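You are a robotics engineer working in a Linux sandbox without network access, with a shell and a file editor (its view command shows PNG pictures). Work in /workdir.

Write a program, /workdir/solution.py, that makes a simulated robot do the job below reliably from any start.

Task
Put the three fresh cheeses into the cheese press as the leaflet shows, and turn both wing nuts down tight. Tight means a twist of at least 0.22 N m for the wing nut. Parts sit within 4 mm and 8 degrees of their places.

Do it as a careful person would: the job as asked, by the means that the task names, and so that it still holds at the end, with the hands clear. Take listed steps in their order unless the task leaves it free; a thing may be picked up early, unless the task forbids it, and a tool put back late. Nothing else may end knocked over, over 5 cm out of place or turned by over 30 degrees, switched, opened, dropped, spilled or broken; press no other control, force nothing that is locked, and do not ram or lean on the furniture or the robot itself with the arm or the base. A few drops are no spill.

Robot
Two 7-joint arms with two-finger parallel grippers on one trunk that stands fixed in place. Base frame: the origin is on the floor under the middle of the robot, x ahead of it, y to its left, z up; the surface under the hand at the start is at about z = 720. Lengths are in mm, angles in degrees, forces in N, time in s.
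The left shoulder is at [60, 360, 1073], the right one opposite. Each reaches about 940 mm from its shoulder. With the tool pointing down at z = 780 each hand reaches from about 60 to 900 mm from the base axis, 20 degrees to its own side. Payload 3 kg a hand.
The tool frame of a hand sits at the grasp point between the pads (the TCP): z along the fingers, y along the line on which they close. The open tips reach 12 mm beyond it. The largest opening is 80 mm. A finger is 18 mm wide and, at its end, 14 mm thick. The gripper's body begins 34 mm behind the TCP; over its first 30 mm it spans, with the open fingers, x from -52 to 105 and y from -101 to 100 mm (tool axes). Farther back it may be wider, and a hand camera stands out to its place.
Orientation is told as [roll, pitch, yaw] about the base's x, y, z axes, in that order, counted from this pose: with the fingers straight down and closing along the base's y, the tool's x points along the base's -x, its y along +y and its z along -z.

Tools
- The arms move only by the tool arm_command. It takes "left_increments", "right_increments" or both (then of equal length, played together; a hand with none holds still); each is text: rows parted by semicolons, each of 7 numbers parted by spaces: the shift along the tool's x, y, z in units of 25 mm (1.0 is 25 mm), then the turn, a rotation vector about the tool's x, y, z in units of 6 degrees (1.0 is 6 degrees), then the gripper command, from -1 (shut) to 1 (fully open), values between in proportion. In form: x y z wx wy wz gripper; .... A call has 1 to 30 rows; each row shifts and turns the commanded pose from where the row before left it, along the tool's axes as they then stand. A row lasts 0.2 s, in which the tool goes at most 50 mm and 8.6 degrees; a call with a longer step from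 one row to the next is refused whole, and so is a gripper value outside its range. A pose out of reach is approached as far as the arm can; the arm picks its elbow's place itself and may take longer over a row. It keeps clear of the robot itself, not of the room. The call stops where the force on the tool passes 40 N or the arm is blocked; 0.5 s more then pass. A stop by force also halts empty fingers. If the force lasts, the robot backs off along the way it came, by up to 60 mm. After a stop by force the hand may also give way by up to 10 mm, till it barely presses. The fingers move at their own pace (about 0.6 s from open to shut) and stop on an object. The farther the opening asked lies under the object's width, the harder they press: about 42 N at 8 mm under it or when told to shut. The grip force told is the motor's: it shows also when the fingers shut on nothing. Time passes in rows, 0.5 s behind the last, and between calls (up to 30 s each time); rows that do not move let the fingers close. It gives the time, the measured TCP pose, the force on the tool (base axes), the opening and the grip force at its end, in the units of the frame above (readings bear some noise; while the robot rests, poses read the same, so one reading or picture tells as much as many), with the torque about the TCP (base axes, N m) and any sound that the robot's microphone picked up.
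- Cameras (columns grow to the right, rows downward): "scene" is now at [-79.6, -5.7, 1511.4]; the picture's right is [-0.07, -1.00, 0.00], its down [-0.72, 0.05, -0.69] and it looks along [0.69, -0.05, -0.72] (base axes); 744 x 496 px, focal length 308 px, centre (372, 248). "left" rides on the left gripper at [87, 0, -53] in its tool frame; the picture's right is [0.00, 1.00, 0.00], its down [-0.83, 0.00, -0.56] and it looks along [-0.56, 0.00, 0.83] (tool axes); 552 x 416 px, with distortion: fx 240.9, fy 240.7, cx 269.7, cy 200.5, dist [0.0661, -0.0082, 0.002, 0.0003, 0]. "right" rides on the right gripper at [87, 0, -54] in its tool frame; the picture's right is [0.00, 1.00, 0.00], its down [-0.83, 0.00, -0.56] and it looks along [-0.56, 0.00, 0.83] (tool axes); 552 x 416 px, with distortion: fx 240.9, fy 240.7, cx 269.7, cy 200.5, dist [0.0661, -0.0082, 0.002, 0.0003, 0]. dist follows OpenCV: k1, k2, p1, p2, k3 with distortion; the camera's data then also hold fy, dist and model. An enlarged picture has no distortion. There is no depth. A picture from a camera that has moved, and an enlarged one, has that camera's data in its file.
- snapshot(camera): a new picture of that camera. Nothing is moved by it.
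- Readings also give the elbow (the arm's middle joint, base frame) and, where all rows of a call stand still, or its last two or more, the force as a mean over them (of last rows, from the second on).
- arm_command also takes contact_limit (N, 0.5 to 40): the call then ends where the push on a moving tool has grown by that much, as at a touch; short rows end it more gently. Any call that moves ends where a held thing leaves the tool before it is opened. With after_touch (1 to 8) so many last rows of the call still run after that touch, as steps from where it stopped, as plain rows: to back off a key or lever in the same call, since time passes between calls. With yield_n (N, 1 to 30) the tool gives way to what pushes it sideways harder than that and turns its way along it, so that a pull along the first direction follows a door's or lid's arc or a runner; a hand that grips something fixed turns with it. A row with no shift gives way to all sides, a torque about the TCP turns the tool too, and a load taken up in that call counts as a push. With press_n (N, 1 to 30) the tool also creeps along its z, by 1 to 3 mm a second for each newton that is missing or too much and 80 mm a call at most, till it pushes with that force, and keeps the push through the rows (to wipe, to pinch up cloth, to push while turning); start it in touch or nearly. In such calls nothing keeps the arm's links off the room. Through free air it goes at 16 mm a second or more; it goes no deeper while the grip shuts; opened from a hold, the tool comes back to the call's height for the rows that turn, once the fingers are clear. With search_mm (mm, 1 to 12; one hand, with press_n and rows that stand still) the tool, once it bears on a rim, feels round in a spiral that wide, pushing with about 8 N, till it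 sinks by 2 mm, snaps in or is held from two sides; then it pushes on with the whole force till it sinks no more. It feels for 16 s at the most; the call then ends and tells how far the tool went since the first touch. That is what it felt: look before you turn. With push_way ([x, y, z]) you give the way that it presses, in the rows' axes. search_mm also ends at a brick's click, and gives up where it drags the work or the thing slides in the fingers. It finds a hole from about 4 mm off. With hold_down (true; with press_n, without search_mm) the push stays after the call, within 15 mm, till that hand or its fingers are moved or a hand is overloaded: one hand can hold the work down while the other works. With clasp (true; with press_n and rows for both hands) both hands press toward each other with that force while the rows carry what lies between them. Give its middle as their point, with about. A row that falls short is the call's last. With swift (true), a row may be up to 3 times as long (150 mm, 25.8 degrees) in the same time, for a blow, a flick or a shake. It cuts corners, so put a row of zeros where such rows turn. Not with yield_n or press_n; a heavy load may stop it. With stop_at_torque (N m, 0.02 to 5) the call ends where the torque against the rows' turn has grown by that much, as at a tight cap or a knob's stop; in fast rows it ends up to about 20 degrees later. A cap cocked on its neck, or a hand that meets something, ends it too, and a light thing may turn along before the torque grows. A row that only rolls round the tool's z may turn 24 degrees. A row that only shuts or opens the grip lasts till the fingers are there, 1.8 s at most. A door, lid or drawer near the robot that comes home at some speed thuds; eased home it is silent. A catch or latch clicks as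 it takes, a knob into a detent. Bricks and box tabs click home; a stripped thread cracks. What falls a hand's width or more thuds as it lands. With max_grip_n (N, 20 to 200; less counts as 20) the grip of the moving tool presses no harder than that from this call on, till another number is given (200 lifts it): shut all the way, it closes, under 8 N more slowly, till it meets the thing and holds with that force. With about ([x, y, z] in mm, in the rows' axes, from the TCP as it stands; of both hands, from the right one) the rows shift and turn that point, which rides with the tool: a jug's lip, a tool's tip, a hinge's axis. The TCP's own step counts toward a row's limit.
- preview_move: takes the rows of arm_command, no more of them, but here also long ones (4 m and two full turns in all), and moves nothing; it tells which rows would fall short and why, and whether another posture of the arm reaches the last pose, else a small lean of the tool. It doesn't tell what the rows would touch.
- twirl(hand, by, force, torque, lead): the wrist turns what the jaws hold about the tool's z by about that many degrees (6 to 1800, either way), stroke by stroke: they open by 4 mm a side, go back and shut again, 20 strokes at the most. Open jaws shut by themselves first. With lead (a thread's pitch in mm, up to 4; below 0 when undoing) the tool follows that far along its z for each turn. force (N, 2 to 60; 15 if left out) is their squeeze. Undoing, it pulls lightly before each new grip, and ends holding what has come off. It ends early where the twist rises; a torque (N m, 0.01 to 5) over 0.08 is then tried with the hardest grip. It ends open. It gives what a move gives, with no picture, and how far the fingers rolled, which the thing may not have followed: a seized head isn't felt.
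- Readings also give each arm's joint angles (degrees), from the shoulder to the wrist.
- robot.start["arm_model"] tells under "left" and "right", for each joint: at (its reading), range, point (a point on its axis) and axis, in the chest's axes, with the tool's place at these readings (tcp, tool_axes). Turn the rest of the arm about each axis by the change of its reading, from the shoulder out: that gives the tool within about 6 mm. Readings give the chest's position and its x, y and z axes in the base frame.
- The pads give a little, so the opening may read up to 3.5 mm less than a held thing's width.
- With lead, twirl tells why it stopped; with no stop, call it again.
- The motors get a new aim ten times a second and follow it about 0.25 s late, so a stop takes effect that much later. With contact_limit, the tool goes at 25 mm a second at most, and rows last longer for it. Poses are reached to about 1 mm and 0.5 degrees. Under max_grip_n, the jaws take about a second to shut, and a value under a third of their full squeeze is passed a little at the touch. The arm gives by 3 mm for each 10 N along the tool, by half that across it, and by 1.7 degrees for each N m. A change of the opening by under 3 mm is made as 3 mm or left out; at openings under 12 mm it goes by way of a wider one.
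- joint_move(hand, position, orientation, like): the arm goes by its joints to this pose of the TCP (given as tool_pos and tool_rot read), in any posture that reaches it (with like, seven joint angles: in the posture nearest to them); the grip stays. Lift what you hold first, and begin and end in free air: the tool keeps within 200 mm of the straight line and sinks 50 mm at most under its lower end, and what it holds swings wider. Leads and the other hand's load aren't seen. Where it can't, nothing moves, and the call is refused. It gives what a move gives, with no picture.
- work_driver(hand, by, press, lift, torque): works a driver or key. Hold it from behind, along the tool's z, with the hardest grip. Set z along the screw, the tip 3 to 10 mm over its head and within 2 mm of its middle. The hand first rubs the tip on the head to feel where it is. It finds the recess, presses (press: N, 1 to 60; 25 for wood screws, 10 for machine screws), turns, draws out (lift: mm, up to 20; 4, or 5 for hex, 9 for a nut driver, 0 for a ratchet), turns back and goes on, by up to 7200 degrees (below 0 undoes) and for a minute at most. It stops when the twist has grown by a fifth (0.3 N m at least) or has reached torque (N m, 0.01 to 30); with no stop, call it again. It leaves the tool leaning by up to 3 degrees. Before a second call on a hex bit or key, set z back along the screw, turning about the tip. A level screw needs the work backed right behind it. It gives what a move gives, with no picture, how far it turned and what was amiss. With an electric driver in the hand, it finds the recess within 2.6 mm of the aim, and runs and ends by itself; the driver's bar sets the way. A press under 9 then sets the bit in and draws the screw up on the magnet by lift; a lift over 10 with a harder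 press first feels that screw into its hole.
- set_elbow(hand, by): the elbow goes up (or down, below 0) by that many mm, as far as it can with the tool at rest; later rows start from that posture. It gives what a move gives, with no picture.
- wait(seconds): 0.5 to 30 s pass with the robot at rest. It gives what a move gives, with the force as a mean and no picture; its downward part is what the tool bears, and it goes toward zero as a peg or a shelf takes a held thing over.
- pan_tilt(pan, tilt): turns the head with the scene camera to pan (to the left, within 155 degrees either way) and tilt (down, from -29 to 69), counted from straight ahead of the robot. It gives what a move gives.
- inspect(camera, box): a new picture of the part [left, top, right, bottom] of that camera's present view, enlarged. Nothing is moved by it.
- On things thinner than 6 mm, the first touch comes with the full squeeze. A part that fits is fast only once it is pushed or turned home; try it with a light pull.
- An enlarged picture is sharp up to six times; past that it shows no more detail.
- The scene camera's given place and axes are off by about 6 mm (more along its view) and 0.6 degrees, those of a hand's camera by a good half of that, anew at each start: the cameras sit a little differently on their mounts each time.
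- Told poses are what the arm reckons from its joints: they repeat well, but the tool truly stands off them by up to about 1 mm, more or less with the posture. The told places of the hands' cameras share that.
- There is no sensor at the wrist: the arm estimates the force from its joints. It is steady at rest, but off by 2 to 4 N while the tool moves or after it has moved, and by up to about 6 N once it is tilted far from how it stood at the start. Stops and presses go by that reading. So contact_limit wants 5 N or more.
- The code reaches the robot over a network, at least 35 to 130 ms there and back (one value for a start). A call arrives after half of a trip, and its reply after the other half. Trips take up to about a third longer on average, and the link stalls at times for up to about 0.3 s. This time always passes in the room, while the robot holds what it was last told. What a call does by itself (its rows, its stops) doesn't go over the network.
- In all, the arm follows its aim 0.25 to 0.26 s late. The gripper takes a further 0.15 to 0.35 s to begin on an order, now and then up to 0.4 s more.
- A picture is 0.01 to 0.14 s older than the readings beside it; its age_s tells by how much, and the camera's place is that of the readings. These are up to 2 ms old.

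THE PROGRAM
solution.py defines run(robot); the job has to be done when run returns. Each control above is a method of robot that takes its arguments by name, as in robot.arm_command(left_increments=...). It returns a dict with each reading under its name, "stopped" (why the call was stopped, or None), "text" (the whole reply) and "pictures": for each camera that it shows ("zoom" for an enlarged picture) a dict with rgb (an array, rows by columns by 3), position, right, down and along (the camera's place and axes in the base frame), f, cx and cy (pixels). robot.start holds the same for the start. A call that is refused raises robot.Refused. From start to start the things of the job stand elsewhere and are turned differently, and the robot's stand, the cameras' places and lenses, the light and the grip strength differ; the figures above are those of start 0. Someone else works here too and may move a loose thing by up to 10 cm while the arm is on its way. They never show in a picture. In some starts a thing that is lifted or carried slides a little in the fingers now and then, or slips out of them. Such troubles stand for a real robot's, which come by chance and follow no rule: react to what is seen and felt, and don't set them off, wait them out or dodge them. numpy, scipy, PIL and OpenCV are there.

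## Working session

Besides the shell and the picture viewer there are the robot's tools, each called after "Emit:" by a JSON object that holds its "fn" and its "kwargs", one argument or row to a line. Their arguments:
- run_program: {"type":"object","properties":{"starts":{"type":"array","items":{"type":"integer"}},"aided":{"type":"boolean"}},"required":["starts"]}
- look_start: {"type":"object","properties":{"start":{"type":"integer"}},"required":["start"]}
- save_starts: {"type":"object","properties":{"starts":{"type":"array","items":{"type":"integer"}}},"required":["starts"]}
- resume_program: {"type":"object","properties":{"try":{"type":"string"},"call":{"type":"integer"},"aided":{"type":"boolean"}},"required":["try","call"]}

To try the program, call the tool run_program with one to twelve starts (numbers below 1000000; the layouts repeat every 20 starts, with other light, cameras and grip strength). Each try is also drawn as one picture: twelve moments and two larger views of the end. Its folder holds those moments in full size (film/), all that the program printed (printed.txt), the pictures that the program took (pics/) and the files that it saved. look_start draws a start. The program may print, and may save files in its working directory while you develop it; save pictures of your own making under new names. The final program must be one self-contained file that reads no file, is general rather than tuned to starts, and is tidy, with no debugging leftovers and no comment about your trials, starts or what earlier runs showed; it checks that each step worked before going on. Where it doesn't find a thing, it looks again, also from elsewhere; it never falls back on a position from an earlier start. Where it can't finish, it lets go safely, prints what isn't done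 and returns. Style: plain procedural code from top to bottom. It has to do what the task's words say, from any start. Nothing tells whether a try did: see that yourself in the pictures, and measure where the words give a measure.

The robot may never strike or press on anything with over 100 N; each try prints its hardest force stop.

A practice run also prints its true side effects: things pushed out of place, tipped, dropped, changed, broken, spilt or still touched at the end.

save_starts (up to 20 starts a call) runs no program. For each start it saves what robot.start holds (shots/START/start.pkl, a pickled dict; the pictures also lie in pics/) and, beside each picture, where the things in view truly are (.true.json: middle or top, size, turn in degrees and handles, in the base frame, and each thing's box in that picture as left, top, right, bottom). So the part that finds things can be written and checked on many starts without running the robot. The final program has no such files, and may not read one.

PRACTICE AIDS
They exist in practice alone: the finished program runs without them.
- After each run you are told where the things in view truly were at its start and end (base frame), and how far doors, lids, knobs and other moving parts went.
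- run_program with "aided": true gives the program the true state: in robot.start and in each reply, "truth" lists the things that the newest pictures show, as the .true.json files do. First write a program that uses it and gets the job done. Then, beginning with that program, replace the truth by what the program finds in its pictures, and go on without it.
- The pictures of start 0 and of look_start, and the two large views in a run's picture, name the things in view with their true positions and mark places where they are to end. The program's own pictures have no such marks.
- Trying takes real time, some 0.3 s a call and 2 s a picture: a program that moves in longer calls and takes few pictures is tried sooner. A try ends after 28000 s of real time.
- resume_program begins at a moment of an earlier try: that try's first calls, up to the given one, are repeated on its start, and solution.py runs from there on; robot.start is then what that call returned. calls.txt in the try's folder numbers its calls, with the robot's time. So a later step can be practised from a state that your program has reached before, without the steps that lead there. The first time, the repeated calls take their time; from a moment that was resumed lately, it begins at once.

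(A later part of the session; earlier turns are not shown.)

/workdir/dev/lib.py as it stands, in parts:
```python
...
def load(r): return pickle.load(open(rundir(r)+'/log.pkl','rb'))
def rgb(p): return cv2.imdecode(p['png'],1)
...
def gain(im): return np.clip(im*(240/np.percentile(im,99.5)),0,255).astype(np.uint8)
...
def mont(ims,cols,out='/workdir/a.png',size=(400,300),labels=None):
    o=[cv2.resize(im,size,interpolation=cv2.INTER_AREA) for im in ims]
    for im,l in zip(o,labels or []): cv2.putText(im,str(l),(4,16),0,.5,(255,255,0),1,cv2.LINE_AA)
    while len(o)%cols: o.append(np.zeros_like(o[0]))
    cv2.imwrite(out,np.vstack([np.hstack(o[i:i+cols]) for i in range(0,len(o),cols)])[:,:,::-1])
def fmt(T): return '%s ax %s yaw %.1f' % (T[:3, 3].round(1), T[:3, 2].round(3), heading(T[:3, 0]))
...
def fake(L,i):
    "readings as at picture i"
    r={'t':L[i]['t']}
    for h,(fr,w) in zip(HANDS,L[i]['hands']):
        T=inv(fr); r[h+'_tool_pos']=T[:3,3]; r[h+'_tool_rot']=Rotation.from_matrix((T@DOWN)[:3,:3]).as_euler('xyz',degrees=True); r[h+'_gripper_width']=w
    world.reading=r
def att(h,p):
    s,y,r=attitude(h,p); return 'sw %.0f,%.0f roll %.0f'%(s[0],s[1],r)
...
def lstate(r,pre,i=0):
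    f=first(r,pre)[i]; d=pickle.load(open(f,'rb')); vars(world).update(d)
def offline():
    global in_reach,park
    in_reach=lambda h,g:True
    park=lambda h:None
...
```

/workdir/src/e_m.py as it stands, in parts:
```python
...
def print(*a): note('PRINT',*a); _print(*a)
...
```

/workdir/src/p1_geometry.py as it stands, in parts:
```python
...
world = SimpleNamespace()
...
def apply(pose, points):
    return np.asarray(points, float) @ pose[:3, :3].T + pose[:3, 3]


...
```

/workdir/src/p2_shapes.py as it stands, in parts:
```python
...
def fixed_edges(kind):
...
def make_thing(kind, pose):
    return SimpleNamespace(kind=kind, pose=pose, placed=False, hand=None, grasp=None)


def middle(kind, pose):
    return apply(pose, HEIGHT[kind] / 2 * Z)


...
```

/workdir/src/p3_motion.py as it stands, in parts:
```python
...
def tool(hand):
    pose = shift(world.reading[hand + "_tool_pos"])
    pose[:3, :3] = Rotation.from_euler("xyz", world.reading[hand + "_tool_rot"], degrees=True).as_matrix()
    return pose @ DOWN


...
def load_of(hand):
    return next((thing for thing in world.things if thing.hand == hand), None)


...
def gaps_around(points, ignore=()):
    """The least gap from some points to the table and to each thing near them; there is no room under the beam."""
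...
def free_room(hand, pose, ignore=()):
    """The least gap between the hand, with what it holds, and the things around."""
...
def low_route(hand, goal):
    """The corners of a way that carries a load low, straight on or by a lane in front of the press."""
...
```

```bash
cd /workdir; cat src/dbg.py src/e_m.py src/e_t.py dev/sum.py dev/tips.py; ls; ls runs 2>/dev/null | tail -30
```

```text
# ================= development aids
import pickle, time, os
np.set_printoptions(precision=2, suppress=True, linewidth=200)
LOG = []
_T0 = time.process_time()
np.set_printoptions(legacy='1.25')
def note(*a):
    with open('notes.txt', 'a') as f:
        f.write('%6.1f ' % getattr(world, 'reading', {}).get('t', 0) + ' '.join(str(x) for x in a) + '\n')
def fmt(T):
    return '%s ax %s yaw %.1f' % (T[:3, 3].round(1), T[:3, 2].round(3), heading(T[:3, 0]))
def show(h, tag=''):
    r = world.reading
    note(tag, h, r[h+'_tool_pos'], r[h+'_tool_rot'], 'F', r[h+'_wrist_force'], 'M', r[h+'_moment'], 'w', r[h+'_gripper_width'], r[h+'_finger_force'], 'q', np.round(r[h+'_joint angles']))
_command = command
NCALL = [0]
def command(name, **a):
    q0={h:world.reading.get(h+'_joint angles') for h in HANDS}; t0=world.reading.get('t',0)
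    r = _command(name, **a)
    NCALL[0] += 1
    if r.get('stopped'): note('  STOP', name, r['stopped'][:110])
    if name=='joint_move': note('  joint_move',a['hand'],np.round(q0[a['hand']]),'->',np.round(r[a['hand']+'_joint angles']),r[a['hand']+'_tool_pos'],'%.1fs'%(r['t']-t0))
    if name=='arm_command':
        for h in HANDS:
            q=r[h+'_joint angles']
            if h+'_increments' in a and (abs(q[0])>90 or abs(q[2])>70): note('  POSTURE',h,np.round(q),r[h+'_tool_pos'])
        if 'out of reach' in r['text']: note('  SHORT',[l for l in r['text'].split('\n') if 'out of reach' in l][0][:200])
    if 'truth' in r and r.get('pictures'): world.truth = r['truth']
    return r
_make_view = make_view
def make_view(picture, pose):
    v = _make_view(picture, pose); v.raw = {k: picture[k] for k in ('f', 'cx', 'cy')}; return v
_picture_of = picture_of
def picture_of(camera, point, radius):
    v = _picture_of(camera, point, radius)
    v.index = len(LOG)
    LOG.append(dict(v.raw, png=cv2.imencode('.png', v.rgb)[1], pose=v.pose, hands=v.hands, camera=camera, point=np.array(point), radius=radius,
                    truth=getattr(world, 'truth', None), t=world.reading['t'], things=[(t.kind, t.pose.copy(), t.placed, t.hand) for t in world.things], mount=world.mount[camera]))
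    return v
def dump():
    pickle.dump(LOG, open('log.pkl', 'wb'))
    note('cpu', round(time.process_time() - _T0), 'calls', NCALL[0], 'pics', len(LOG))
def true_of(name):
    return [t for t in getattr(world, 'truth', []) if name in t['name']]
NAME={'bed':'bed','beam':'beam','board':'draining','leaflet':'leaflet','mould':'mould','cheese':'fresh','follower':'follower','nut':'nut'}
def terr(kind,pose):
    c=middle(kind,pose); ts=true_of(NAME[kind])
    if not ts: return ''
    t=min(ts,key=lambda t:norm(c[:2]-t['centre'][:2])); return 'ERR %s tilt %.1f/%s'%((c-t['centre']).round(1),lean(pose),t.get('tilt'))
def traced(name, fn):
    f=globals()[name]
    def g(*a,**k):
        pre=fn[0](*a,**k) if isinstance(fn,tuple) else None
        r=f(*a,**k)
        note(name, fn[1](pre,r,*a,**k) if isinstance(fn,tuple) else fn(r,*a,**k))
        return r
    globals()[name]=g
def dd(a,b):
    c=inv(a)@b; return '%s %s'%((b-a)[:3,3].round(1),turn_of(b@inv(a)).round(1))
traced('examine',(lambda t,v:t.pose.copy(),lambda p,r,t,v:'%s #%d %.2f d %s %s'%(t.kind,v[0].index,r,dd(p,t.pose),terr(t.kind,t.pose))))
traced('fit_load',(lambda h,v:load_of(h).pose.copy(),lambda p,r,h,v:'#%d %.2f d %s %s'%(v[0].index,r,dd(p,load_of(h).pose),terr(load_of(h).kind,load_of(h).pose))))
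traced('fit_base',(lambda t,v:t.pose.copy(),lambda p,r,t,v:'%s %.2f d %s %s'%(t.kind,r,dd(p,t.pose),terr(t.kind,t.pose))))
traced('choose',lambda r,t,p:'%s->%s none cpu %.0f'%(t and t[0].kind,p and (p[0].base.kind,round(lean(p[0].offset))),time.process_time()-_T0) if r is None else '->%s %s %s at %s lean %.0f hold %s %.0f w %s %s cpu %.0f'%((p[0].base.kind,round(lean(p[0].offset))),r[0],r[1].kind,r[1].pose[:3,3].round(),lean(r[1].pose),r[2][:3,3].round(),180-lean(r[2]),r[3],att(r[0],r[1].pose@r[2]),time.process_time()-_T0))
traced('grip',lambda r,h,t,w:'%.1f %.1f'%(opening(h),world.reading[h+'_finger_force']))
traced('line_up',lambda r,h,p,o:att(h,r))
traced('sits_right',lambda r,h,t:'%s %s'%(r,terr(t.kind,t.pose)))
def save(tag):
    pickle.dump(dict(ncall=NCALL[0],**{k:v for k,v in vars(world).items() if k not in('robot','reading')}),open(tag+'.pkl','wb')); note('SAVE',tag,'call',NCALL[0])
def restore(robot,path):
    d=pickle.load(open(path,'rb')); NCALL[0]=d.pop('ncall'); vars(world).update(d); world.robot=robot; world.reading=robot.start
    for l in world.lens.values():
        if 'size' not in l: l['size']=np.array(l['rgb'].shape[1::-1]); l['rgb']=None
    if 'left_tool_pos' not in robot.start: command('wait',seconds=.5)
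def att(h,p):
    s,y,r=attitude(h,p); return 'sw %.0f,%.0f roll %.0f'%(s[0],s[1],r)
traced('fit_rods',(lambda v,s:the('bed').pose.copy(),lambda p,r,v,s:'%.2f d %s'%(r,dd(p,the('bed').pose))))
traced('catch_thread',lambda r,h,p:'%s h %.1f'%(r,over_seat(load_of(h))))
def brief(h):
    r=world.reading; return '%s F %s w %s'%(r[h+'_tool_pos'],r[h+'_wrist_force'],r[h+'_gripper_width'])
traced('stroke',lambda r,h,n,m,s,**k:'%s %.0f %s h %.1f %s'%(h,r[0],r[1],over_seat(n),brief(h)))
traced('see_on_rod',(lambda h,n:n.pose.copy(),lambda p,r,h,n:'%.2f d %s h %.1f %s'%(r,dd(p,n.pose),over_seat(n),terr('nut',n.pose))))
traced('find_bed_again',(lambda:the('bed').pose.copy(),lambda p,r:'d %s %s beyond %.0f'%(dd(p,the('bed').pose),terr('bed',the('bed').pose),beyond_reach(the('bed').pose))))
traced('find_press',lambda r:'%s beam %s beyond %.0f'%(terr('bed',the('bed').pose),terr('beam',the('beam').pose),beyond_reach(the('bed').pose)))
traced('survey',lambda r:'missing %s'%missing())
traced('find_again',lambda r,k,p:'%s missing %s'%(k,missing()))
traced('find_on_press',lambda r,k,p:'%s %.2f %s'%(k,r,[terr(k,t.pose) for t in things_of(k)[-1:]]))
traced('find_beam',lambda r,p:'%.2f %s'%(r,terr('beam',the('beam').pose)))
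_follow=follow
def follow(hand,path,**k):
    n=len(path); a=tool(hand)[:3,3]; r=_follow(hand,path,**k)
    if r and 'left the tool' in r: note('  SLIP',hand,load_of(hand) and load_of(hand).kind,'rows',n,'from',a.round(),'at',tool(hand)[:3,3].round(),'to',path[-1][:3,3].round(),'F',world.reading[hand+'_finger_force'],world.reading['text'][-150:].replace('\n',' ') if 'thud' in world.reading['text'] else '')
    e=world.reading[hand+'_elbow']
    if e[2]<950: note('  LOW ELBOW',hand,e,tool(hand)[:3,3].round())
    return r
_print=print
def print(*a): note('PRINT',*a); _print(*a)
def staged(name):
    f=globals()[name]
    def g(*a):
        tag='%s_%s_%d'%(name,'_'.join(str(x) for x in a),NCALL[0]); save(tag); note('real %.0f'%(time.time()-_W0))
        return f(*a)
    globals()[name]=g
_W0=time.time()
for _n in ('put_in','start_nut','tighten','recover','draw_bed_near','clear_beam_away'): staged(_n)
_run=run
def run(robot):
    try: _run(robot)
    finally: dump(); note('real %.0f'%(time.time()-_W0))
def run(robot):
    restore(robot,'/workdir/runs/044_start74/start_nut_128.0_553.pkl')
    L=pickle.load(open('/workdir/runs/044_start74/log.pkl','rb'))
    for t,(k,p,pl,h) in zip(world.things,L[128]['things']): assert t.kind==k; t.pose=p
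    h='right'; world.jaws[h]=55
    rng=np.random.default_rng(SEED); fresh=True
    for i in range(COUNT):
      try:
        if missing(): recover(1)
        nut=things_of('nut',False)[0]
        if not fresh: study(nut)
        fresh=False
        tilt,gap,(ex,ey)=TILTS[i%len(TILTS)],GAPS[i//len(TILTS)%len(GAPS)],rng.uniform(-2,2,2)
        def goal():
            a=nut.pose[:3,2]*(1,1,0); a=unit(a); y=np.cross(Z,a)
            R=np.eye(4); R[:3,:3]=np.array([a,y,-Z*1]).T; R[:3,1]=np.cross(R[:3,2],R[:3,0])
            R=turn((90-tilt)*y)@R
            if R[:3,2]@a>0.01: R=turn(-2*(90-tilt)*y)@R
            sk=apply(R,hand_skin(55)[0]); low=sk[:,2].min()
            along={67:6.5,78:4,90:0,55:7.5}[tilt]
            corner=min((apply(R,(s*along,0,12)) for s in (1,-1)),key=lambda p:p[2])
            c=apply(nut.pose,14*Z)
            return shift(np.r_[c[:2]-corner[:2],720+TOUCH-low]+ex*a+ey*y)@R
        if not(80<lean(nut.pose)<100 and np.isfinite(pose_cost(h,goal(),62,[nut],-1)) and nut.pose[2,3]<731 and nut.pose[0,3]>550):
            tp=(90,) if lean(nut.pose)>30 else (65,)
            hand=pick([nut],lying_places(nut,tp))
            if not hand: break
            put(hand,lying_places(nut,tp)); continue
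        set_jaws(h,55); park('left')
        travel(h,goal()@shift(-26*Z))
        examine(nut,[picture_of(h,middle('nut',nut.pose),44)])
        pose=goal(); settle(h,pose@shift(-12*Z)); move(h,shift(3*Z)@pose,2.5); stop=move(h,shift(-2.5*Z)@pose,0.8,contact_limit=6); g1=apply(tool(h),hand_skin(55)[0])[:,2].min()-720; F1=world.reading[h+'_wrist_force'][2]
        if gap: move(h,shift(gap*Z)@tool(h))
        g=apply(tool(h),hand_skin(55)[0])[:,2].min()-720; F=world.reading[h+'_wrist_force'][2]; e=inv(pose)@tool(h)
        set_jaws(h,0,35); command('wait',seconds=.8); w=opening(h)
        note('TIPS',tilt,gap,bool(stop),'g1 %.1f F1 %.1f'%(g1,F1),'g %.1f F %.1f ex %.1f ey %.1f w %.1f'%(g,F,ex,ey,w),world.reading[h+'_finger_force'])
        if w>36:
            nut.hand,nut.grasp=h,inv(tool(h))@nut.pose; b=nut.pose.copy(); T=tool(h)
            move(h,shift(15*Z)@T,8); check_load(h); g0=nut.grasp.copy(); look_at_load(h)
            note('HELD',turn_of(nut.grasp@inv(g0)).round(),apply(nut.grasp,[(21,0,14),(-21,0,14)]).round(1).tolist())
            move(h,shift(np.r_[np.clip((572,0)-T[:2,3],-8,8),0])@T,4); nut.hand=None
        set_jaws(h,55); move(h,shift(40*Z)@tool(h),12)
        if w>36:
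            examine(nut,[picture_of(h,middle('nut',nut.pose),44)]); fresh=True
      except Trouble as t: print(t)
    dump()
SEED=3; COUNT=48; TILTS=(67,78,55); GAPS=(0,0.6,0,-0.6); TOUCH=0.9
import sys,glob,re
for d in sorted(glob.glob('/workdir/runs/%s*'%sys.argv[1]),key=lambda d:int(d.split('start')[-1])):
    try: L=open(d+'/notes.txt').read().split('\n')
    except: continue
    print('==',d.split('/')[-1],L[-3][:60],L[-2][7:])
    low=0
    for l in L:
        if 'LOW ELBOW' in l or 'POSTURE' in l:
            low+=1
            if low<3: print(l[:150])
            continue
        bad=False
        m=re.search(r'ERR \[([^\]]*)\]',l)
        if m:
            e=[float(x) for x in m.group(1).split()]
            if 'bed' in l or 'find_press' in l: e[2]+=56
            if max(abs(x) for x in e)>4: bad=True
        m=re.match(r'\s*[\d.]+ (examine \w+ #\d+|fit_load #\d+|fit_base \w+|fit_rods|see_on_rod) ([\d.]+)',l)
        if m and float(m.group(2))<0.5: bad=True
        if bad or 'SHORT' in l or 'find_on' in l or 'PRINT' in l or 'SLIP' in l or 'False ERR' in l or 'catch_thread False' in l or 'find_beam' in l or 'find_again' in l or ('STOP' in l and not re.search('as much as was asked|torque grew|left the tool',l)) or "missing ['" in l: print(l[:190])
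import glob,re,sys
for f in sorted(sum((glob.glob('/workdir/runs/%s*/notes.txt'%a) for a in sys.argv[1:]),[])):
    L=open(f).read().split('\n')
    for i,l in enumerate(L):
        if 'choose ->' in l and ' nut ' in l and ' w 40' in l:
            err='';touch='';res='?'
            for m in L[i+1:i+14]:
                if 'choose' in m: res='rechosen'; break
                if 'examine' in m and 'ERR' in m: err=re.search(r'ERR (\[.*\])',m).group(1)
                if 'STOP' in m: touch+='T' if 'as much' in m else 'L' if 'left the' in m else 'F'
                if ' grip ' in m: res=m.split('grip')[1]
                if 'fit_load' in m: res+=' '+re.sub(r' +',' ',m.split('#')[1][4:].split('ERR')[0]); break
                if 'PRINT' in m: res='FAIL '+m[-30:]; break
            if res!='rechosen': print(f.split('/')[-2][::1].replace('_start','/'),l.split()[0],re.sub(r' +',' ',re.search(r'(left|right).*hold (.*) cpu',l).expand(r'\1 \2')).replace('w 40 ',''),re.search(r'lean \d+',l).group(0),err,touch,res)
a.png
all.txt
b.png
bak
c.png
dev
m_scene.png
mk.sh
pics
runs
shots
solution.py
src
start0
039_start69
039_start71
040_start60
041_start60
042_start60
043_start60
043_start61
043_start62
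043_start63
043_start64
043_start65
043_start66
043_start67
043_start68
043_start69
043_start70
043_start71
044_start72
044_start73
044_start74
044_start76
044_start77
044_start79
044_start80
044_start88
044_start91
045_start74
046_start74
047_start74
048_start74
```

```bash
cd /workdir; grep -h -E "TIPS|HELD" runs/048_start74/notes.txt | cut -c1-170 | head -90; python3 dev/tips.py 043 044
```

```text
 893.1 TIPS 67 0 True g1 1.0 F1 0.7 g 1.0 F 0.7 ex -1.7 ey -1.1 w 39.6 21.7
 894.0 HELD [1. 0. 1.] [[6.7, -20.1, 10.9], [0.6, 19.7, -1.1]]
 911.2 TIPS 78 0 False g1 0.6 F1 4.5 g 0.6 F 4.5 ex 1.2 ey 0.3 w 39.6 22.0
 912.1 HELD [ 1. -0. -2.] [[1.6, -20.0, 10.4], [0.0, 20.0, -2.3]]
 985.0 TIPS 67 0.6 True g1 1.1 F1 2.2 g 1.1 F 2.3 ex -0.1 ey -1.4 w 39.8 22.3
 986.0 HELD [-1. -1.  1.] [[0.3, -19.9, -0.0], [4.5, 20.1, 11.9]]
1004.2 TIPS 78 0.6 False g1 0.7 F1 4.1 g 0.7 F 4.2 ex 0.9 ey -1.5 w 39.8 21.7
1005.1 HELD [-1.  0.  1.] [[-2.3, -19.7, -0.9], [-0.4, 20.4, 11.3]]
1077.8 TIPS 67 0 True g1 1.1 F1 1.2 g 1.1 F 1.2 ex -0.3 ey 0.3 w 39.4 22.8
1079.0 HELD [-0.  2. -1.] [[5.3, -20.2, 11.6], [0.5, 19.6, -1.0]]
1096.7 TIPS 78 0 True g1 0.6 F1 -0.2 g 0.6 F -0.2 ex 1.0 ey 1.8 w 39.4 22.3
1097.6 HELD [-1.  0. -2.] [[2.0, -20.0, 11.5], [0.3, 19.7, -2.0]]
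1168.0 TIPS 67 -0.6 True g1 1.1 F1 2.7 g 1.1 F 4.8 ex 0.8 ey -0.8 w 39.8 21.5
1168.9 HELD [-2. -0.  2.] [[-1.2, -20.2, -0.1], [2.8, 20.0, 11.3]]
1187.0 TIPS 78 -0.6 True g1 0.5 F1 1.2 g 0.5 F 3.4 ex -2.0 ey 1.9 w 39.4 22.2
1187.9 HELD [ 1. -0. -2.] [[1.1, -20.2, -1.9], [4.8, 19.5, 11.2]]
1260.6 TIPS 67 0 True g1 1.1 F1 0.9 g 1.1 F 0.9 ex 1.6 ey 0.3 w 16.2 21.8
1376.8 TIPS 67 0.6 True g1 1.1 F1 2.3 g 1.1 F 1.7 ex -1.9 ey 0.8 w 39.4 22.1
1377.7 HELD [ 1. -0. -0.] [[1.9, -19.9, -2.0], [7.7, 19.7, 10.8]]
1396.5 TIPS 78 0.6 True g1 0.7 F1 0.3 g 0.6 F 0.3 ex -0.5 ey -1.6 w 39.8 21.9
1397.5 HELD [-2. -0.  1.] [[0.2, -20.0, -0.8], [2.8, 20.1, 11.5]]
1466.8 TIPS 67 0 True g1 1.2 F1 1.7 g 1.2 F 1.7 ex -1.2 ey 0.5 w 39.4 21.7
1467.8 HELD [1. 0. 1.] [[0.6, -19.5, -1.2], [5.4, 20.1, 12.0]]
1485.3 TIPS 78 0 False g1 0.6 F1 4.9 g 0.6 F 4.9 ex -0.8 ey 1.0 w 39.8 21.3
1487.8 HELD [-2.  0.  1.] [[1.3, -20.1, -1.8], [3.7, 20.0, 10.6]]
1565.3 TIPS 67 -0.6 False g1 0.9 F1 2.8 g 0.9 F 5.9 ex 1.3 ey 0.6 w 39.4 22.2
1567.8 HELD [ 0.  2. -0.] [[3.9, -20.1, 11.9], [-1.2, 19.7, -0.5]]
1585.5 TIPS 78 -0.6 False g1 0.6 F1 6.4 g 0.6 F 8.4 ex 0.7 ey 1.3 w 40.1 21.8
1588.0 HELD [ 4. -0. -1.] [[1.2, -20.7, 9.8], [-0.8, 20.0, -0.7]]
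1657.1 TIPS 67 0 True g1 1.0 F1 1.2 g 1.0 F 1.2 ex 1.5 ey -1.6 w 39.6 21.6
1658.0 HELD [-1.  0.  1.] [[-1.4, -19.9, -0.1], [3.2, 20.0, 12.1]]
1675.5 TIPS 78 0 True g1 0.8 F1 0.5 g 0.8 F 0.5 ex 1.4 ey -0.4 w 39.8 21.9
1676.4 HELD [-1.  0.  1.] [[-1.5, -20.0, -1.4], [0.8, 20.0, 11.4]]
1750.5 TIPS 67 0.6 True g1 1.1 F1 1.8 g 1.1 F 2.0 ex 0.8 ey -0.8 w 0.0 17.3
1884.1 TIPS 67 0 True g1 1.3 F1 0.4 g 1.3 F 0.4 ex 0.5 ey -1.2 w 39.6 22.1
1885.1 HELD [-1. -1.  1.] [[0.1, -20.2, -0.5], [4.7, 19.8, 11.2]]
1902.7 TIPS 78 0 True g1 0.5 F1 3.2 g 0.5 F 3.2 ex -1.3 ey 1.0 w 39.3 21.5
1903.7 HELD [ 1. -0. -1.] [[0.2, -19.9, -1.7], [3.7, 19.7, 11.9]]
1975.3 TIPS 67 -0.6 True g1 0.9 F1 3.1 g 0.9 F 5.1 ex 1.7 ey -1.2 w 41.0 0.5
2026.3 TIPS 78 -0.6 True g1 0.7 F1 1.8 g 0.7 F 3.7 ex 1.4 ey -1.3 w 39.3 22.1
2027.3 HELD [-0.  2.  1.] [[1.0, -19.8, 11.7], [-2.0, 19.8, -1.9]]
2095.4 TIPS 67 0 True g1 1.2 F1 0.0 g 1.2 F 0.0 ex 0.4 ey 1.9 w 39.4 21.9
2096.4 HELD [-1. -0. -1.] [[-2.0, -20.0, 0.2], [3.8, 19.7, 12.3]]
2113.6 TIPS 78 0 False g1 0.7 F1 3.9 g 0.7 F 3.9 ex 1.1 ey 1.2 w 39.3 21.2
2114.5 HELD [ 1.  2. -0.] [[-0.9, -19.6, -2.1], [2.3, 19.8, 12.0]]
2188.9 TIPS 67 0.6 True g1 1.1 F1 1.6 g 1.1 F 1.6 ex -1.7 ey -1.2 w 39.4 21.8
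2189.9 HELD [1. 1. 0.] [[7.3, -19.9, 11.0], [1.8, 20.0, -1.0]]
2208.2 TIPS 78 0.6 False g1 0.5 F1 3.3 g 0.5 F 4.1 ex -1.1 ey 1.4 w 39.8 22.0
2209.2 HELD [ 2.  0. -1.] [[3.6, -20.4, 10.3], [1.1, 19.7, -1.7]]
2281.5 TIPS 67 0 True g1 1.2 F1 1.8 g 1.2 F 1.8 ex -0.0 ey 1.4 w 39.4 21.5
2282.4 HELD [-0. -0. -0.] [[-0.6, -20.2, -0.7], [4.9, 19.5, 11.9]]
2298.8 TIPS 78 0 False g1 0.6 F1 3.6 g 0.6 F 3.6 ex 1.9 ey 0.8 w 39.4 21.8
2299.8 HELD [-1.  0. -1.] [[-2.9, -19.8, -1.1], [0.6, 19.9, 12.2]]
2373.6 TIPS 67 -0.6 True g1 1.0 F1 2.6 g 1.1 F 4.2 ex 0.8 ey -1.8 w 26.5 21.6
2400.8 TIPS 78 -0.6 False g1 0.5 F1 6.1 g 0.5 F 5.8 ex 0.7 ey -0.5 w 43.5 0.2
2402.3 HELD [ 0. -0.  0.] [[3.0, -20.3, 10.9], [0.2, 19.5, -2.2]]
043/61 105.3 right [ 0. 10. 15.] 115 sw -2,-23 roll 115 lean 92 [-0.4 -0.3  0. ]   40.5 36.1 .78 d [-0.1 -0.6 -0.4] [-2.8 -1.5 0.5] 
043/67 572.7 left [-0. 8. 9.] 90 sw 16,-28 roll -69 lean 123 [ 1.8  1.5 -0.3]   40.8 34.1 .82 d [0.2 0.1 0.8] [ 0.4 1.6 -0.3] 
044/73 783.9 right [-2. 5. 14.] 67 sw -0,-23 roll -81 lean 90 [-0.3 -1.  -0.1]   39.3 33.2 0.85 d [-0.2 0.2 0.2] [ 0.2 -0.1 0. ] 
044/73 1103.2 left [-2. 5. 14.] 67 sw -12,-20 roll 53 lean 90 [ 0.3  0.3 -0. ]   39.3 33.7 0.82 d [0.3 0.7 0. ] [0.3 0.3 0.7] 
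044/74 639.7 right [ 2. 5. 14.] 67 sw 12,-20 roll -46 lean 90 [-0.3 -1.1 -0.2]   39.6 21.7 0.84 d [ 1.1 0.6 -0.2] [0.9 0.1 0.2] 
044/74 869.7 right [-2. 5. 14.] 67 sw 12,-20 roll -48 lean 90 [-1.1 -1.1 -0.2] T FAIL he fingers have missed the nut
044/74 933.2 left [-2. 6. 16.] 45 sw 28,-36 roll -62 lean 91 [-0.8  0.9 -0. ]   39.4 21.5 0.78 d [-0.5 1.7 -0.2] [-0.6 0.5 -0.2] 
044/76 985.6 right [-0. 11. 15.] 55 sw -34,7 roll 42 lean 90 [-0.1 -0.7  0. ]   40.6 25.8 0.81 d [-0.4 -0.4 0.6] [-0.5 -1. 0.6] 
044/76 1236.5 right [ 2. 5. 14.] 67 sw 3,-23 roll -74 lean 90 [-0.1  0.3 -0. ] T  39.4 25.7 0.84 d [-0.3 -0.3 0.1] [-0.1 -0.2 -0.6] 
044/77 651.5 left [-2. 5. 14.] 67 sw 1,-22 roll 82 lean 89 [-3.2 -0.8  0. ]  FAIL he fingers have missed the nut
044/77 775.9 right [-2. 5. 14.] 67 sw 12,-19 roll -49 lean 89 [-2.1 -2.3  0.3] F FAIL he fingers have missed the nut
044/77 839.0 right [-2. 6. 16.] 45 sw -10,-44 roll 88 lean 90 [ 2.2  0.2 -0. ] T FAIL he fingers have missed the nut
044/77 916.3 right [-2. 5. 14.] 67 sw 6,-22 roll -29 lean 90 [-1.1 -0.4 -0.2]   39.5 25.6 0.81 d [ 1.4 -0.3 -0.8] [-0.3 0. -1.5] 
044/79 585.2 right [ 2. 7. 15.] 67 sw 7,-22 roll -41 lean 90 [-2.1  0.6 -0.1]  FAIL he fingers have missed the nut
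044/80 1029.6 right [ 0. 11. 15.] 55 sw -23,-1 roll 58 lean 78 [ 0.2 -0.4  0.1]   40.7 27.8 0.77 d [ 0.1 -0.1 0.3] [-0.6 -2.8 -0.2] 
044/80 1254.9 right [-2. 5. 14.] 67 sw 0,-23 roll -79 lean 90 [-0.6  0.4 -0.1] T FAIL he fingers have missed the nut
044/80 1305.6 right [-0. 2. 21.] 0 sw -0,-1 roll -71 lean 1 [-1.  -0.6  0. ]   40.7 27.8 0.85 d [ 0.6 -0.3 0.4] [-0.6 -0.1 -0.4] 
044/88 691.2 right [ 2. 5. 14.] 67 sw 3,-23 roll -73 lean 90 [1.5 0.2 0. ]   39.3 34.2 0.85 d [-0.6 -0.2 0.7] [ 0.6 -0.2 -0.5] 
044/88 915.8 right [ 2. 5. 14.] 67 sw 14,-18 roll -12 lean 90 [ 1.4  0.2 -0. ] TL FAIL he fingers have missed the nut
044/88 1022.2 left [-2. 5. 14.] 67 sw 0,-23 roll 82 lean 90 [-3.2 -0.6 -0.1]   39.1 34.4 0.85 d [ 1.4 -0.2 -0.5] [-0.2 -0.5 -0.8] 
044/91 644.3 left [-1. 5. 14.] 67 sw -11,-21 roll 53 lean 90 [-0.1 -0.1 -0.1] T FAIL he fingers have missed the nut
044/91 693.3 right [ 1. 5. 16.] 67 sw 25,2 roll 50 lean 89 [ 1.3 -0.6  1. ]   39.8 33.7 0.82 d [-0.2 1.7 -0.4] [-2.4 -4.3 0.7] 
044/91 922.6 right [-1. 5. 16.] 67 sw 24,-7 roll 14 lean 90 [-1.  -1.3  0.9]   40.2 34.1 0.84 d [ 1. 1.3 -0.3] [ 0.6 -0.4 1.1] 
```

```bash
cd /workdir; grep -n -E "^ *(4[0-9][0-9]|5[0-4][0-9])\.[0-9] " runs/044_start80/notes.txt | cut -c1-200 | head -60; sed -n 370,384p runs/044_start80/calls.txt | cut -c1-420
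```

```text
85: 402.3   STOP arm_command stopped in row 3 (right hand): the held thing left the tool; the commanded pose is now the measured one
86: 403.6 grip 49.2 25.8
87: 405.2 fit_load #68 0.67 d [ 0.6 -0.4  0.2] [ 0.  -0.3 -0.1] ERR [-0.   0.1 -0.2] tilt 18.5/18
88: 416.0 fit_load #69 0.61 d [ 0.2 -0.   0.1] [-0.1  0.  -0. ] ERR [0.2 0.2 0.1] tilt 0.3/0
89: 416.0 fit_base mould 0.77 d [-0.1 -0.2  0. ] [ 0.  0. -0.] ERR [-0.  -0.2  0. ] tilt 0.0/0
90: 419.8 line_up sw 8,-8 roll -23
91: 423.0 fit_load #70 0.54 d [ 0.5  0.4 -0. ] [ 0.2 -0.2 -0. ] ERR [ 0.   0.6 -0.2] tilt 0.5/0
92: 427.9 sits_right True ERR [-1.  -0.2  0. ] tilt 0.0/0
93: 427.9 SAVE put_in_follower_-78.0_297 call 297
94: 427.9 real 600
95: 435.0 choose ->('mould', 0) left follower at [755. 393. 725.] lean 15 hold [ 0.  0. 35.] 25 w 24 sw 3,-17 roll 90 cpu 56
96: 440.4 examine follower #72 0.70 d [0.7 2.1 1.1] [ 0.2 -0.3  0.1] ERR [-1.6  0.3 -0.5] tilt 15.1/15
97: 441.9 examine follower #73 0.76 d [ 0.3 -0.3  0.6] [ 0.1 -0.1  0. ] ERR [-1.3 -0.   0.1] tilt 15.0/15
98: 451.1 grip 23.3 27.8
99: 452.7 fit_load #74 0.78 d [-0.1  0.7 -0. ] [ 0.2 -0.3  0.1] ERR [-0.4  0.   0.2] tilt 14.9/15
100: 464.9 fit_load #75 0.65 d [-0.6 -0.9 -0.1] [0.1 0.4 0. ] ERR [-0.4  0.2 -0.1] tilt 0.5/0
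101: 464.9 fit_base mould 0.80 d [-0.6 -0.6  0. ] [0. 0. 0.] ERR [ 0.2 -0.5 -0. ] tilt 0.0/0
102: 468.2 fit_load #76 0.68 d [-0.3  0.2 -0.1] [ 0.1 -0.   0. ] ERR [-0.4  0.2 -0.3] tilt 0.2/0
103: 468.2 fit_base mould 0.80 d [-0.2  0.2  0. ] [0. 0. 0.] ERR [-0.  -0.3 -0. ] tilt 0.0/0
104: 471.4 line_up sw -18,-18 roll 34
105: 474.6 fit_load #77 0.67 d [ 0.8 -0.8 -0.2] [-0.2 -0.  -0. ] ERR [ 0.4 -0.7 -0.1] tilt 0.1/0
106: 479.6 sits_right True ERR [-1.   0.7 -0. ] tilt 0.0/0
107: 479.6 SAVE put_in_follower_78.0_332 call 332
108: 479.6 real 668
109: 479.6 choose ->('mould', 0) left follower at [750. 192. 727.] lean 1 hold [ 0.  0. 35.] 12 w 24 sw 12,1 roll -32 cpu 60
110: 486.2 examine follower #79 0.83 d [ 2.1 -1.5  3.6] [-0.5 -1.3  0. ] ERR [-0.7 -1.4  0.9] tilt 0.0/0
111: 487.7 examine follower #80 0.84 d [-0.1  1.1 -1.2] [ 0.1  0.1 -0. ] ERR [-0.7 -0.3 -0.3] tilt 0.1/0
112: 496.9 grip 22.9 27.7
113: 498.5 fit_load #81 0.76 d [-0.7  0.   0. ] [-0.  0. -0.] ERR [-0.8 -0.5 -0.1] tilt 0.3/0
114: 506.3 fit_load #82 0.81 d [-0.1 -0.8  0.1] [ 0.1 -0.   0. ] ERR [-1.2 -0.6 -0.4] tilt 0.3/0
115: 506.3 fit_base mould 0.79 d [-0.9 -0.6 -0. ] [-0.  0. -0.] ERR [-1.6 -1.4  0. ] tilt 0.0/0
116: 509.6 line_up sw 8,-8 roll -66
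117: 512.8 fit_load #83 0.73 d [-0.1 -0.2  0.1] [-0.   0.1 -0. ] ERR [-1.6 -0.8 -0.2] tilt 0.1/0
118: 517.4 sits_right True ERR [-1.6 -0.4  0. ] tilt 0.0/0
119: 517.4 SAVE put_in_follower_0.0_360 call 360
120: 517.4 real 722
121: 517.4 choose ->('mould', 0) left follower at [828. 253. 728.] lean 1 hold [ 0.  0. 35.] 12 w 24 sw 0,-11 roll 55 cpu 63
122: 525.3 examine follower #85 0.82 d [1.9 0.6 2.1] [-0.2 -0.6  0. ] ERR [-0.7  0.2 -0.3] tilt 0.0/0
123: 526.8 examine follower #86 0.72 d [ 0.2 -0.5  0.1] [ 0.  -0.1  0. ] ERR [-0.5 -0.3 -0.2] tilt 0.0/0
124: 536.0 grip 22.9 28.2
125: 537.6 fit_load #87 0.70 d [-0.3  0.1  0.1] [ 0.  0. -0.] ERR [-0.1 -0.2 -0.3] tilt 0.0/0
126: 547.9 fit_load #88 0.13 d [0. 0. 0.] [ 0. -0. -0.] ERR [ 13.7 -16.    1.3] tilt 0.1/74
127: 547.9 PRINT put the middle follower in: the follower has shifted in the fingers
128: 547.9 SAVE recover_1_379 call 379
129: 547.9 real 766
370 530.1 s arm_command
371 533.1 s arm_command
372 534.7 s arm_command
373 536.0 s wait
374 537.6 s arm_command
375 537.7 s inspect
376 537.9 s preview_move
377 546.1 s arm_command
378 547.9 s arm_command
379 548.0 s inspect
380 549.1 s preview_move
381 556.2 s arm_command
382 556.3 s inspect
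383 558.4 s arm_command
384 560.0 s arm_command
```

```bash
cd /workdir/dev; export OMP_NUM_THREADS=1; cat > v1.py <<'E'
exec(open('/workdir/dev/lib.py').read())
offline()
L=load('044*start80'); lstate('044*start80','put_in_follower_0.0',0)
fake(L,87); world.things=[make_thing(k,p) for k,p,_,_ in L[88]['things']]
for t,(k,p,pl,h) in zip(world.things,L[88]['things']): t.placed=pl; t.hand=h
ld=load_of('left'); T1=inv(L[88]['hands'][0][0]); ld.grasp=inv(T1)@ld.pose; ld.pose=tool('left')@ld.grasp
print(fmt(tool('left')),fmt(T1),L[87]['hands'][0][1],L[88]['hands'][0][1])
for p in low_route('left',T1):
    pts=apply(p@ld.grasp,fixed_edges('follower')[:,:3])
    print(p[:3,3].round(),att('left',p),round(free_room('left',p),1),round(gaps_around(pts).min(),1))
print([ (t['name'],np.round(t['centre']),t.get('tilt')) for t in L[88]['truth']])
print([(t.kind,middle(t.kind,t.pose).round()) for t in world.things])
ims=[gain(rgb(L[i])) for i in (87,88,89,116)]
mont(ims,2,size=(552,416))
E
python3 v1.py
```

```text
[830.5 252.7 790.2] ax [ 0.21  0.01 -0.98] yaw -178.5 [787.  -43.6 862.8] ax [ 0.15 -0.14 -0.98] yaw 135.1 22.9 22.6
[830. 253. 790.] sw 0,-12 roll 54 27.6 27.6
[822. 253. 790.] sw 0,-12 roll 55 27.6 27.6
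[806. 253. 781.] sw 0,-12 roll 55 18.0 18.0
[789. 252. 777.] sw 0,-12 roll 55 14.0 14.0
[773. 252. 777.] sw 0,-12 roll 55 14.0 14.0
[757. 252. 777.] sw 0,-12 roll 55 14.0 14.0
[740. 252. 781.] sw 0,-12 roll 56 18.0 18.0
[724. 252. 781.] sw 0,-12 roll 56 18.0 18.0
[707. 252. 781.] sw 0,-12 roll 56 18.0 18.0
[691. 252. 781.] sw 0,-12 roll 56 18.0 18.0
[683. 252. 781.] sw 0,-12 roll 56 18.0 18.0
[683. 243. 781.] sw 0,-12 roll 56 18.1 18.1
[683. 226. 781.] sw -0,-12 roll 55 18.1 18.1
[683. 208. 781.] sw -1,-11 roll 53 18.0 18.0
[683. 191. 781.] sw -1,-11 roll 52 17.9 17.9
[683. 174. 781.] sw -2,-11 roll 51 18.0 18.0
[683. 156. 781.] sw -2,-11 roll 50 18.0 18.0
[683. 139. 781.] sw -3,-11 roll 48 18.0 18.0
[683. 121. 781.] sw -4,-10 roll 47 18.0 18.0
[683. 104. 781.] sw -4,-10 roll 46 18.0 18.0
[684.  86. 793.] sw -5,-10 roll 44 24.4 24.4
[684.  69. 793.] sw -5,-10 roll 43 18.0 18.0
[684.  52. 793.] sw -6,-10 roll 41 18.4 18.4
[684.  34. 792.] sw -6,-9 roll 40 17.4 17.4
[684.  17. 792.] sw -7,-9 roll 38 17.3 17.3
[684.  -1. 799.] sw -7,-9 roll 37 23.7 25.9
[684. -18. 813.] sw -8,-9 roll 35 20.6 33.7
[684. -35. 813.] sw -8,-9 roll 34 14.2 33.6
[684. -44. 818.] sw -8,-9 roll 33 20.2 36.9
[693. -44. 841.] sw -8,-9 roll 33 35.9 37.5
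[710. -44. 866.] sw -8,-9 roll 32 25.8 25.8
[727. -44. 866.] sw -8,-9 roll 31 16.3 16.3
[744. -44. 867.] sw -8,-9 roll 31 16.5 16.5
[761. -44. 869.] sw -8,-9 roll 30 18.0 18.0
[778. -44. 869.] sw -8,-9 roll 29 18.0 18.0
[787. -44. 869.] sw -8,-9 roll 29 18.0 18.0
[787. -44. 863.] sw -8,-9 roll 29 12.2 12.2
[('press bed', array([786., -43., 802.]), 0), ('cheese mould', array([ 787., -120.,  787.]), 0), ('fresh cheese', array([ 787., -120.,  780.]), 0), ('wooden follower', array([786.,  35., 821.]), 0), ('cheese mould', array([783., -40., 790.]), 6), ('fresh cheese', array([784., -40., 783.]), 6), ('wooden follower', array([773., -27., 847.]), 74), ('cheese mould', array([786.,  36., 787.]), 0), ('fresh cheese', array([786.,  36., 780.]), 0), ('wooden follower', array([ 787., -121.,  821.]), 0), ('press beam', array([576., -86., 729.]), 0), ('wing nut', array([ 615., -334.,  729.]), 90), ('wing nut', array([ 674., -477.,  731.]), 80), ('draining board', array([735., -45., 731.]), 0), ('cheese press leaflet', array([ 991., -237.,  853.]), 0), ('wrapped cheese', array([ 595., -720.,  740.]), 0)]
[('bed', array([786., -42., 746.])), ('beam', array([575., -86., 729.])), ('board', array([734., -45., 725.])), ('leaflet', array([ 957., -236.,  852.])), ('mould', array([ 786., -120.,  787.])), ('mould', array([784.,  35., 787.])), ('mould', array([786., -42., 787.])), ('cheese', array([ 787., -120.,  780.])), ('cheese', array([785.,  35., 780.])), ('cheese', array([786., -42., 780.])), ('follower', array([784.,  35., 821.])), ('follower', array([830., 253., 776.])), ('follower', array([ 786., -120.,  821.])), ('nut', array([ 673., -477.,  738.])), ('nut', array([ 615., -334.,  731.]))]
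```

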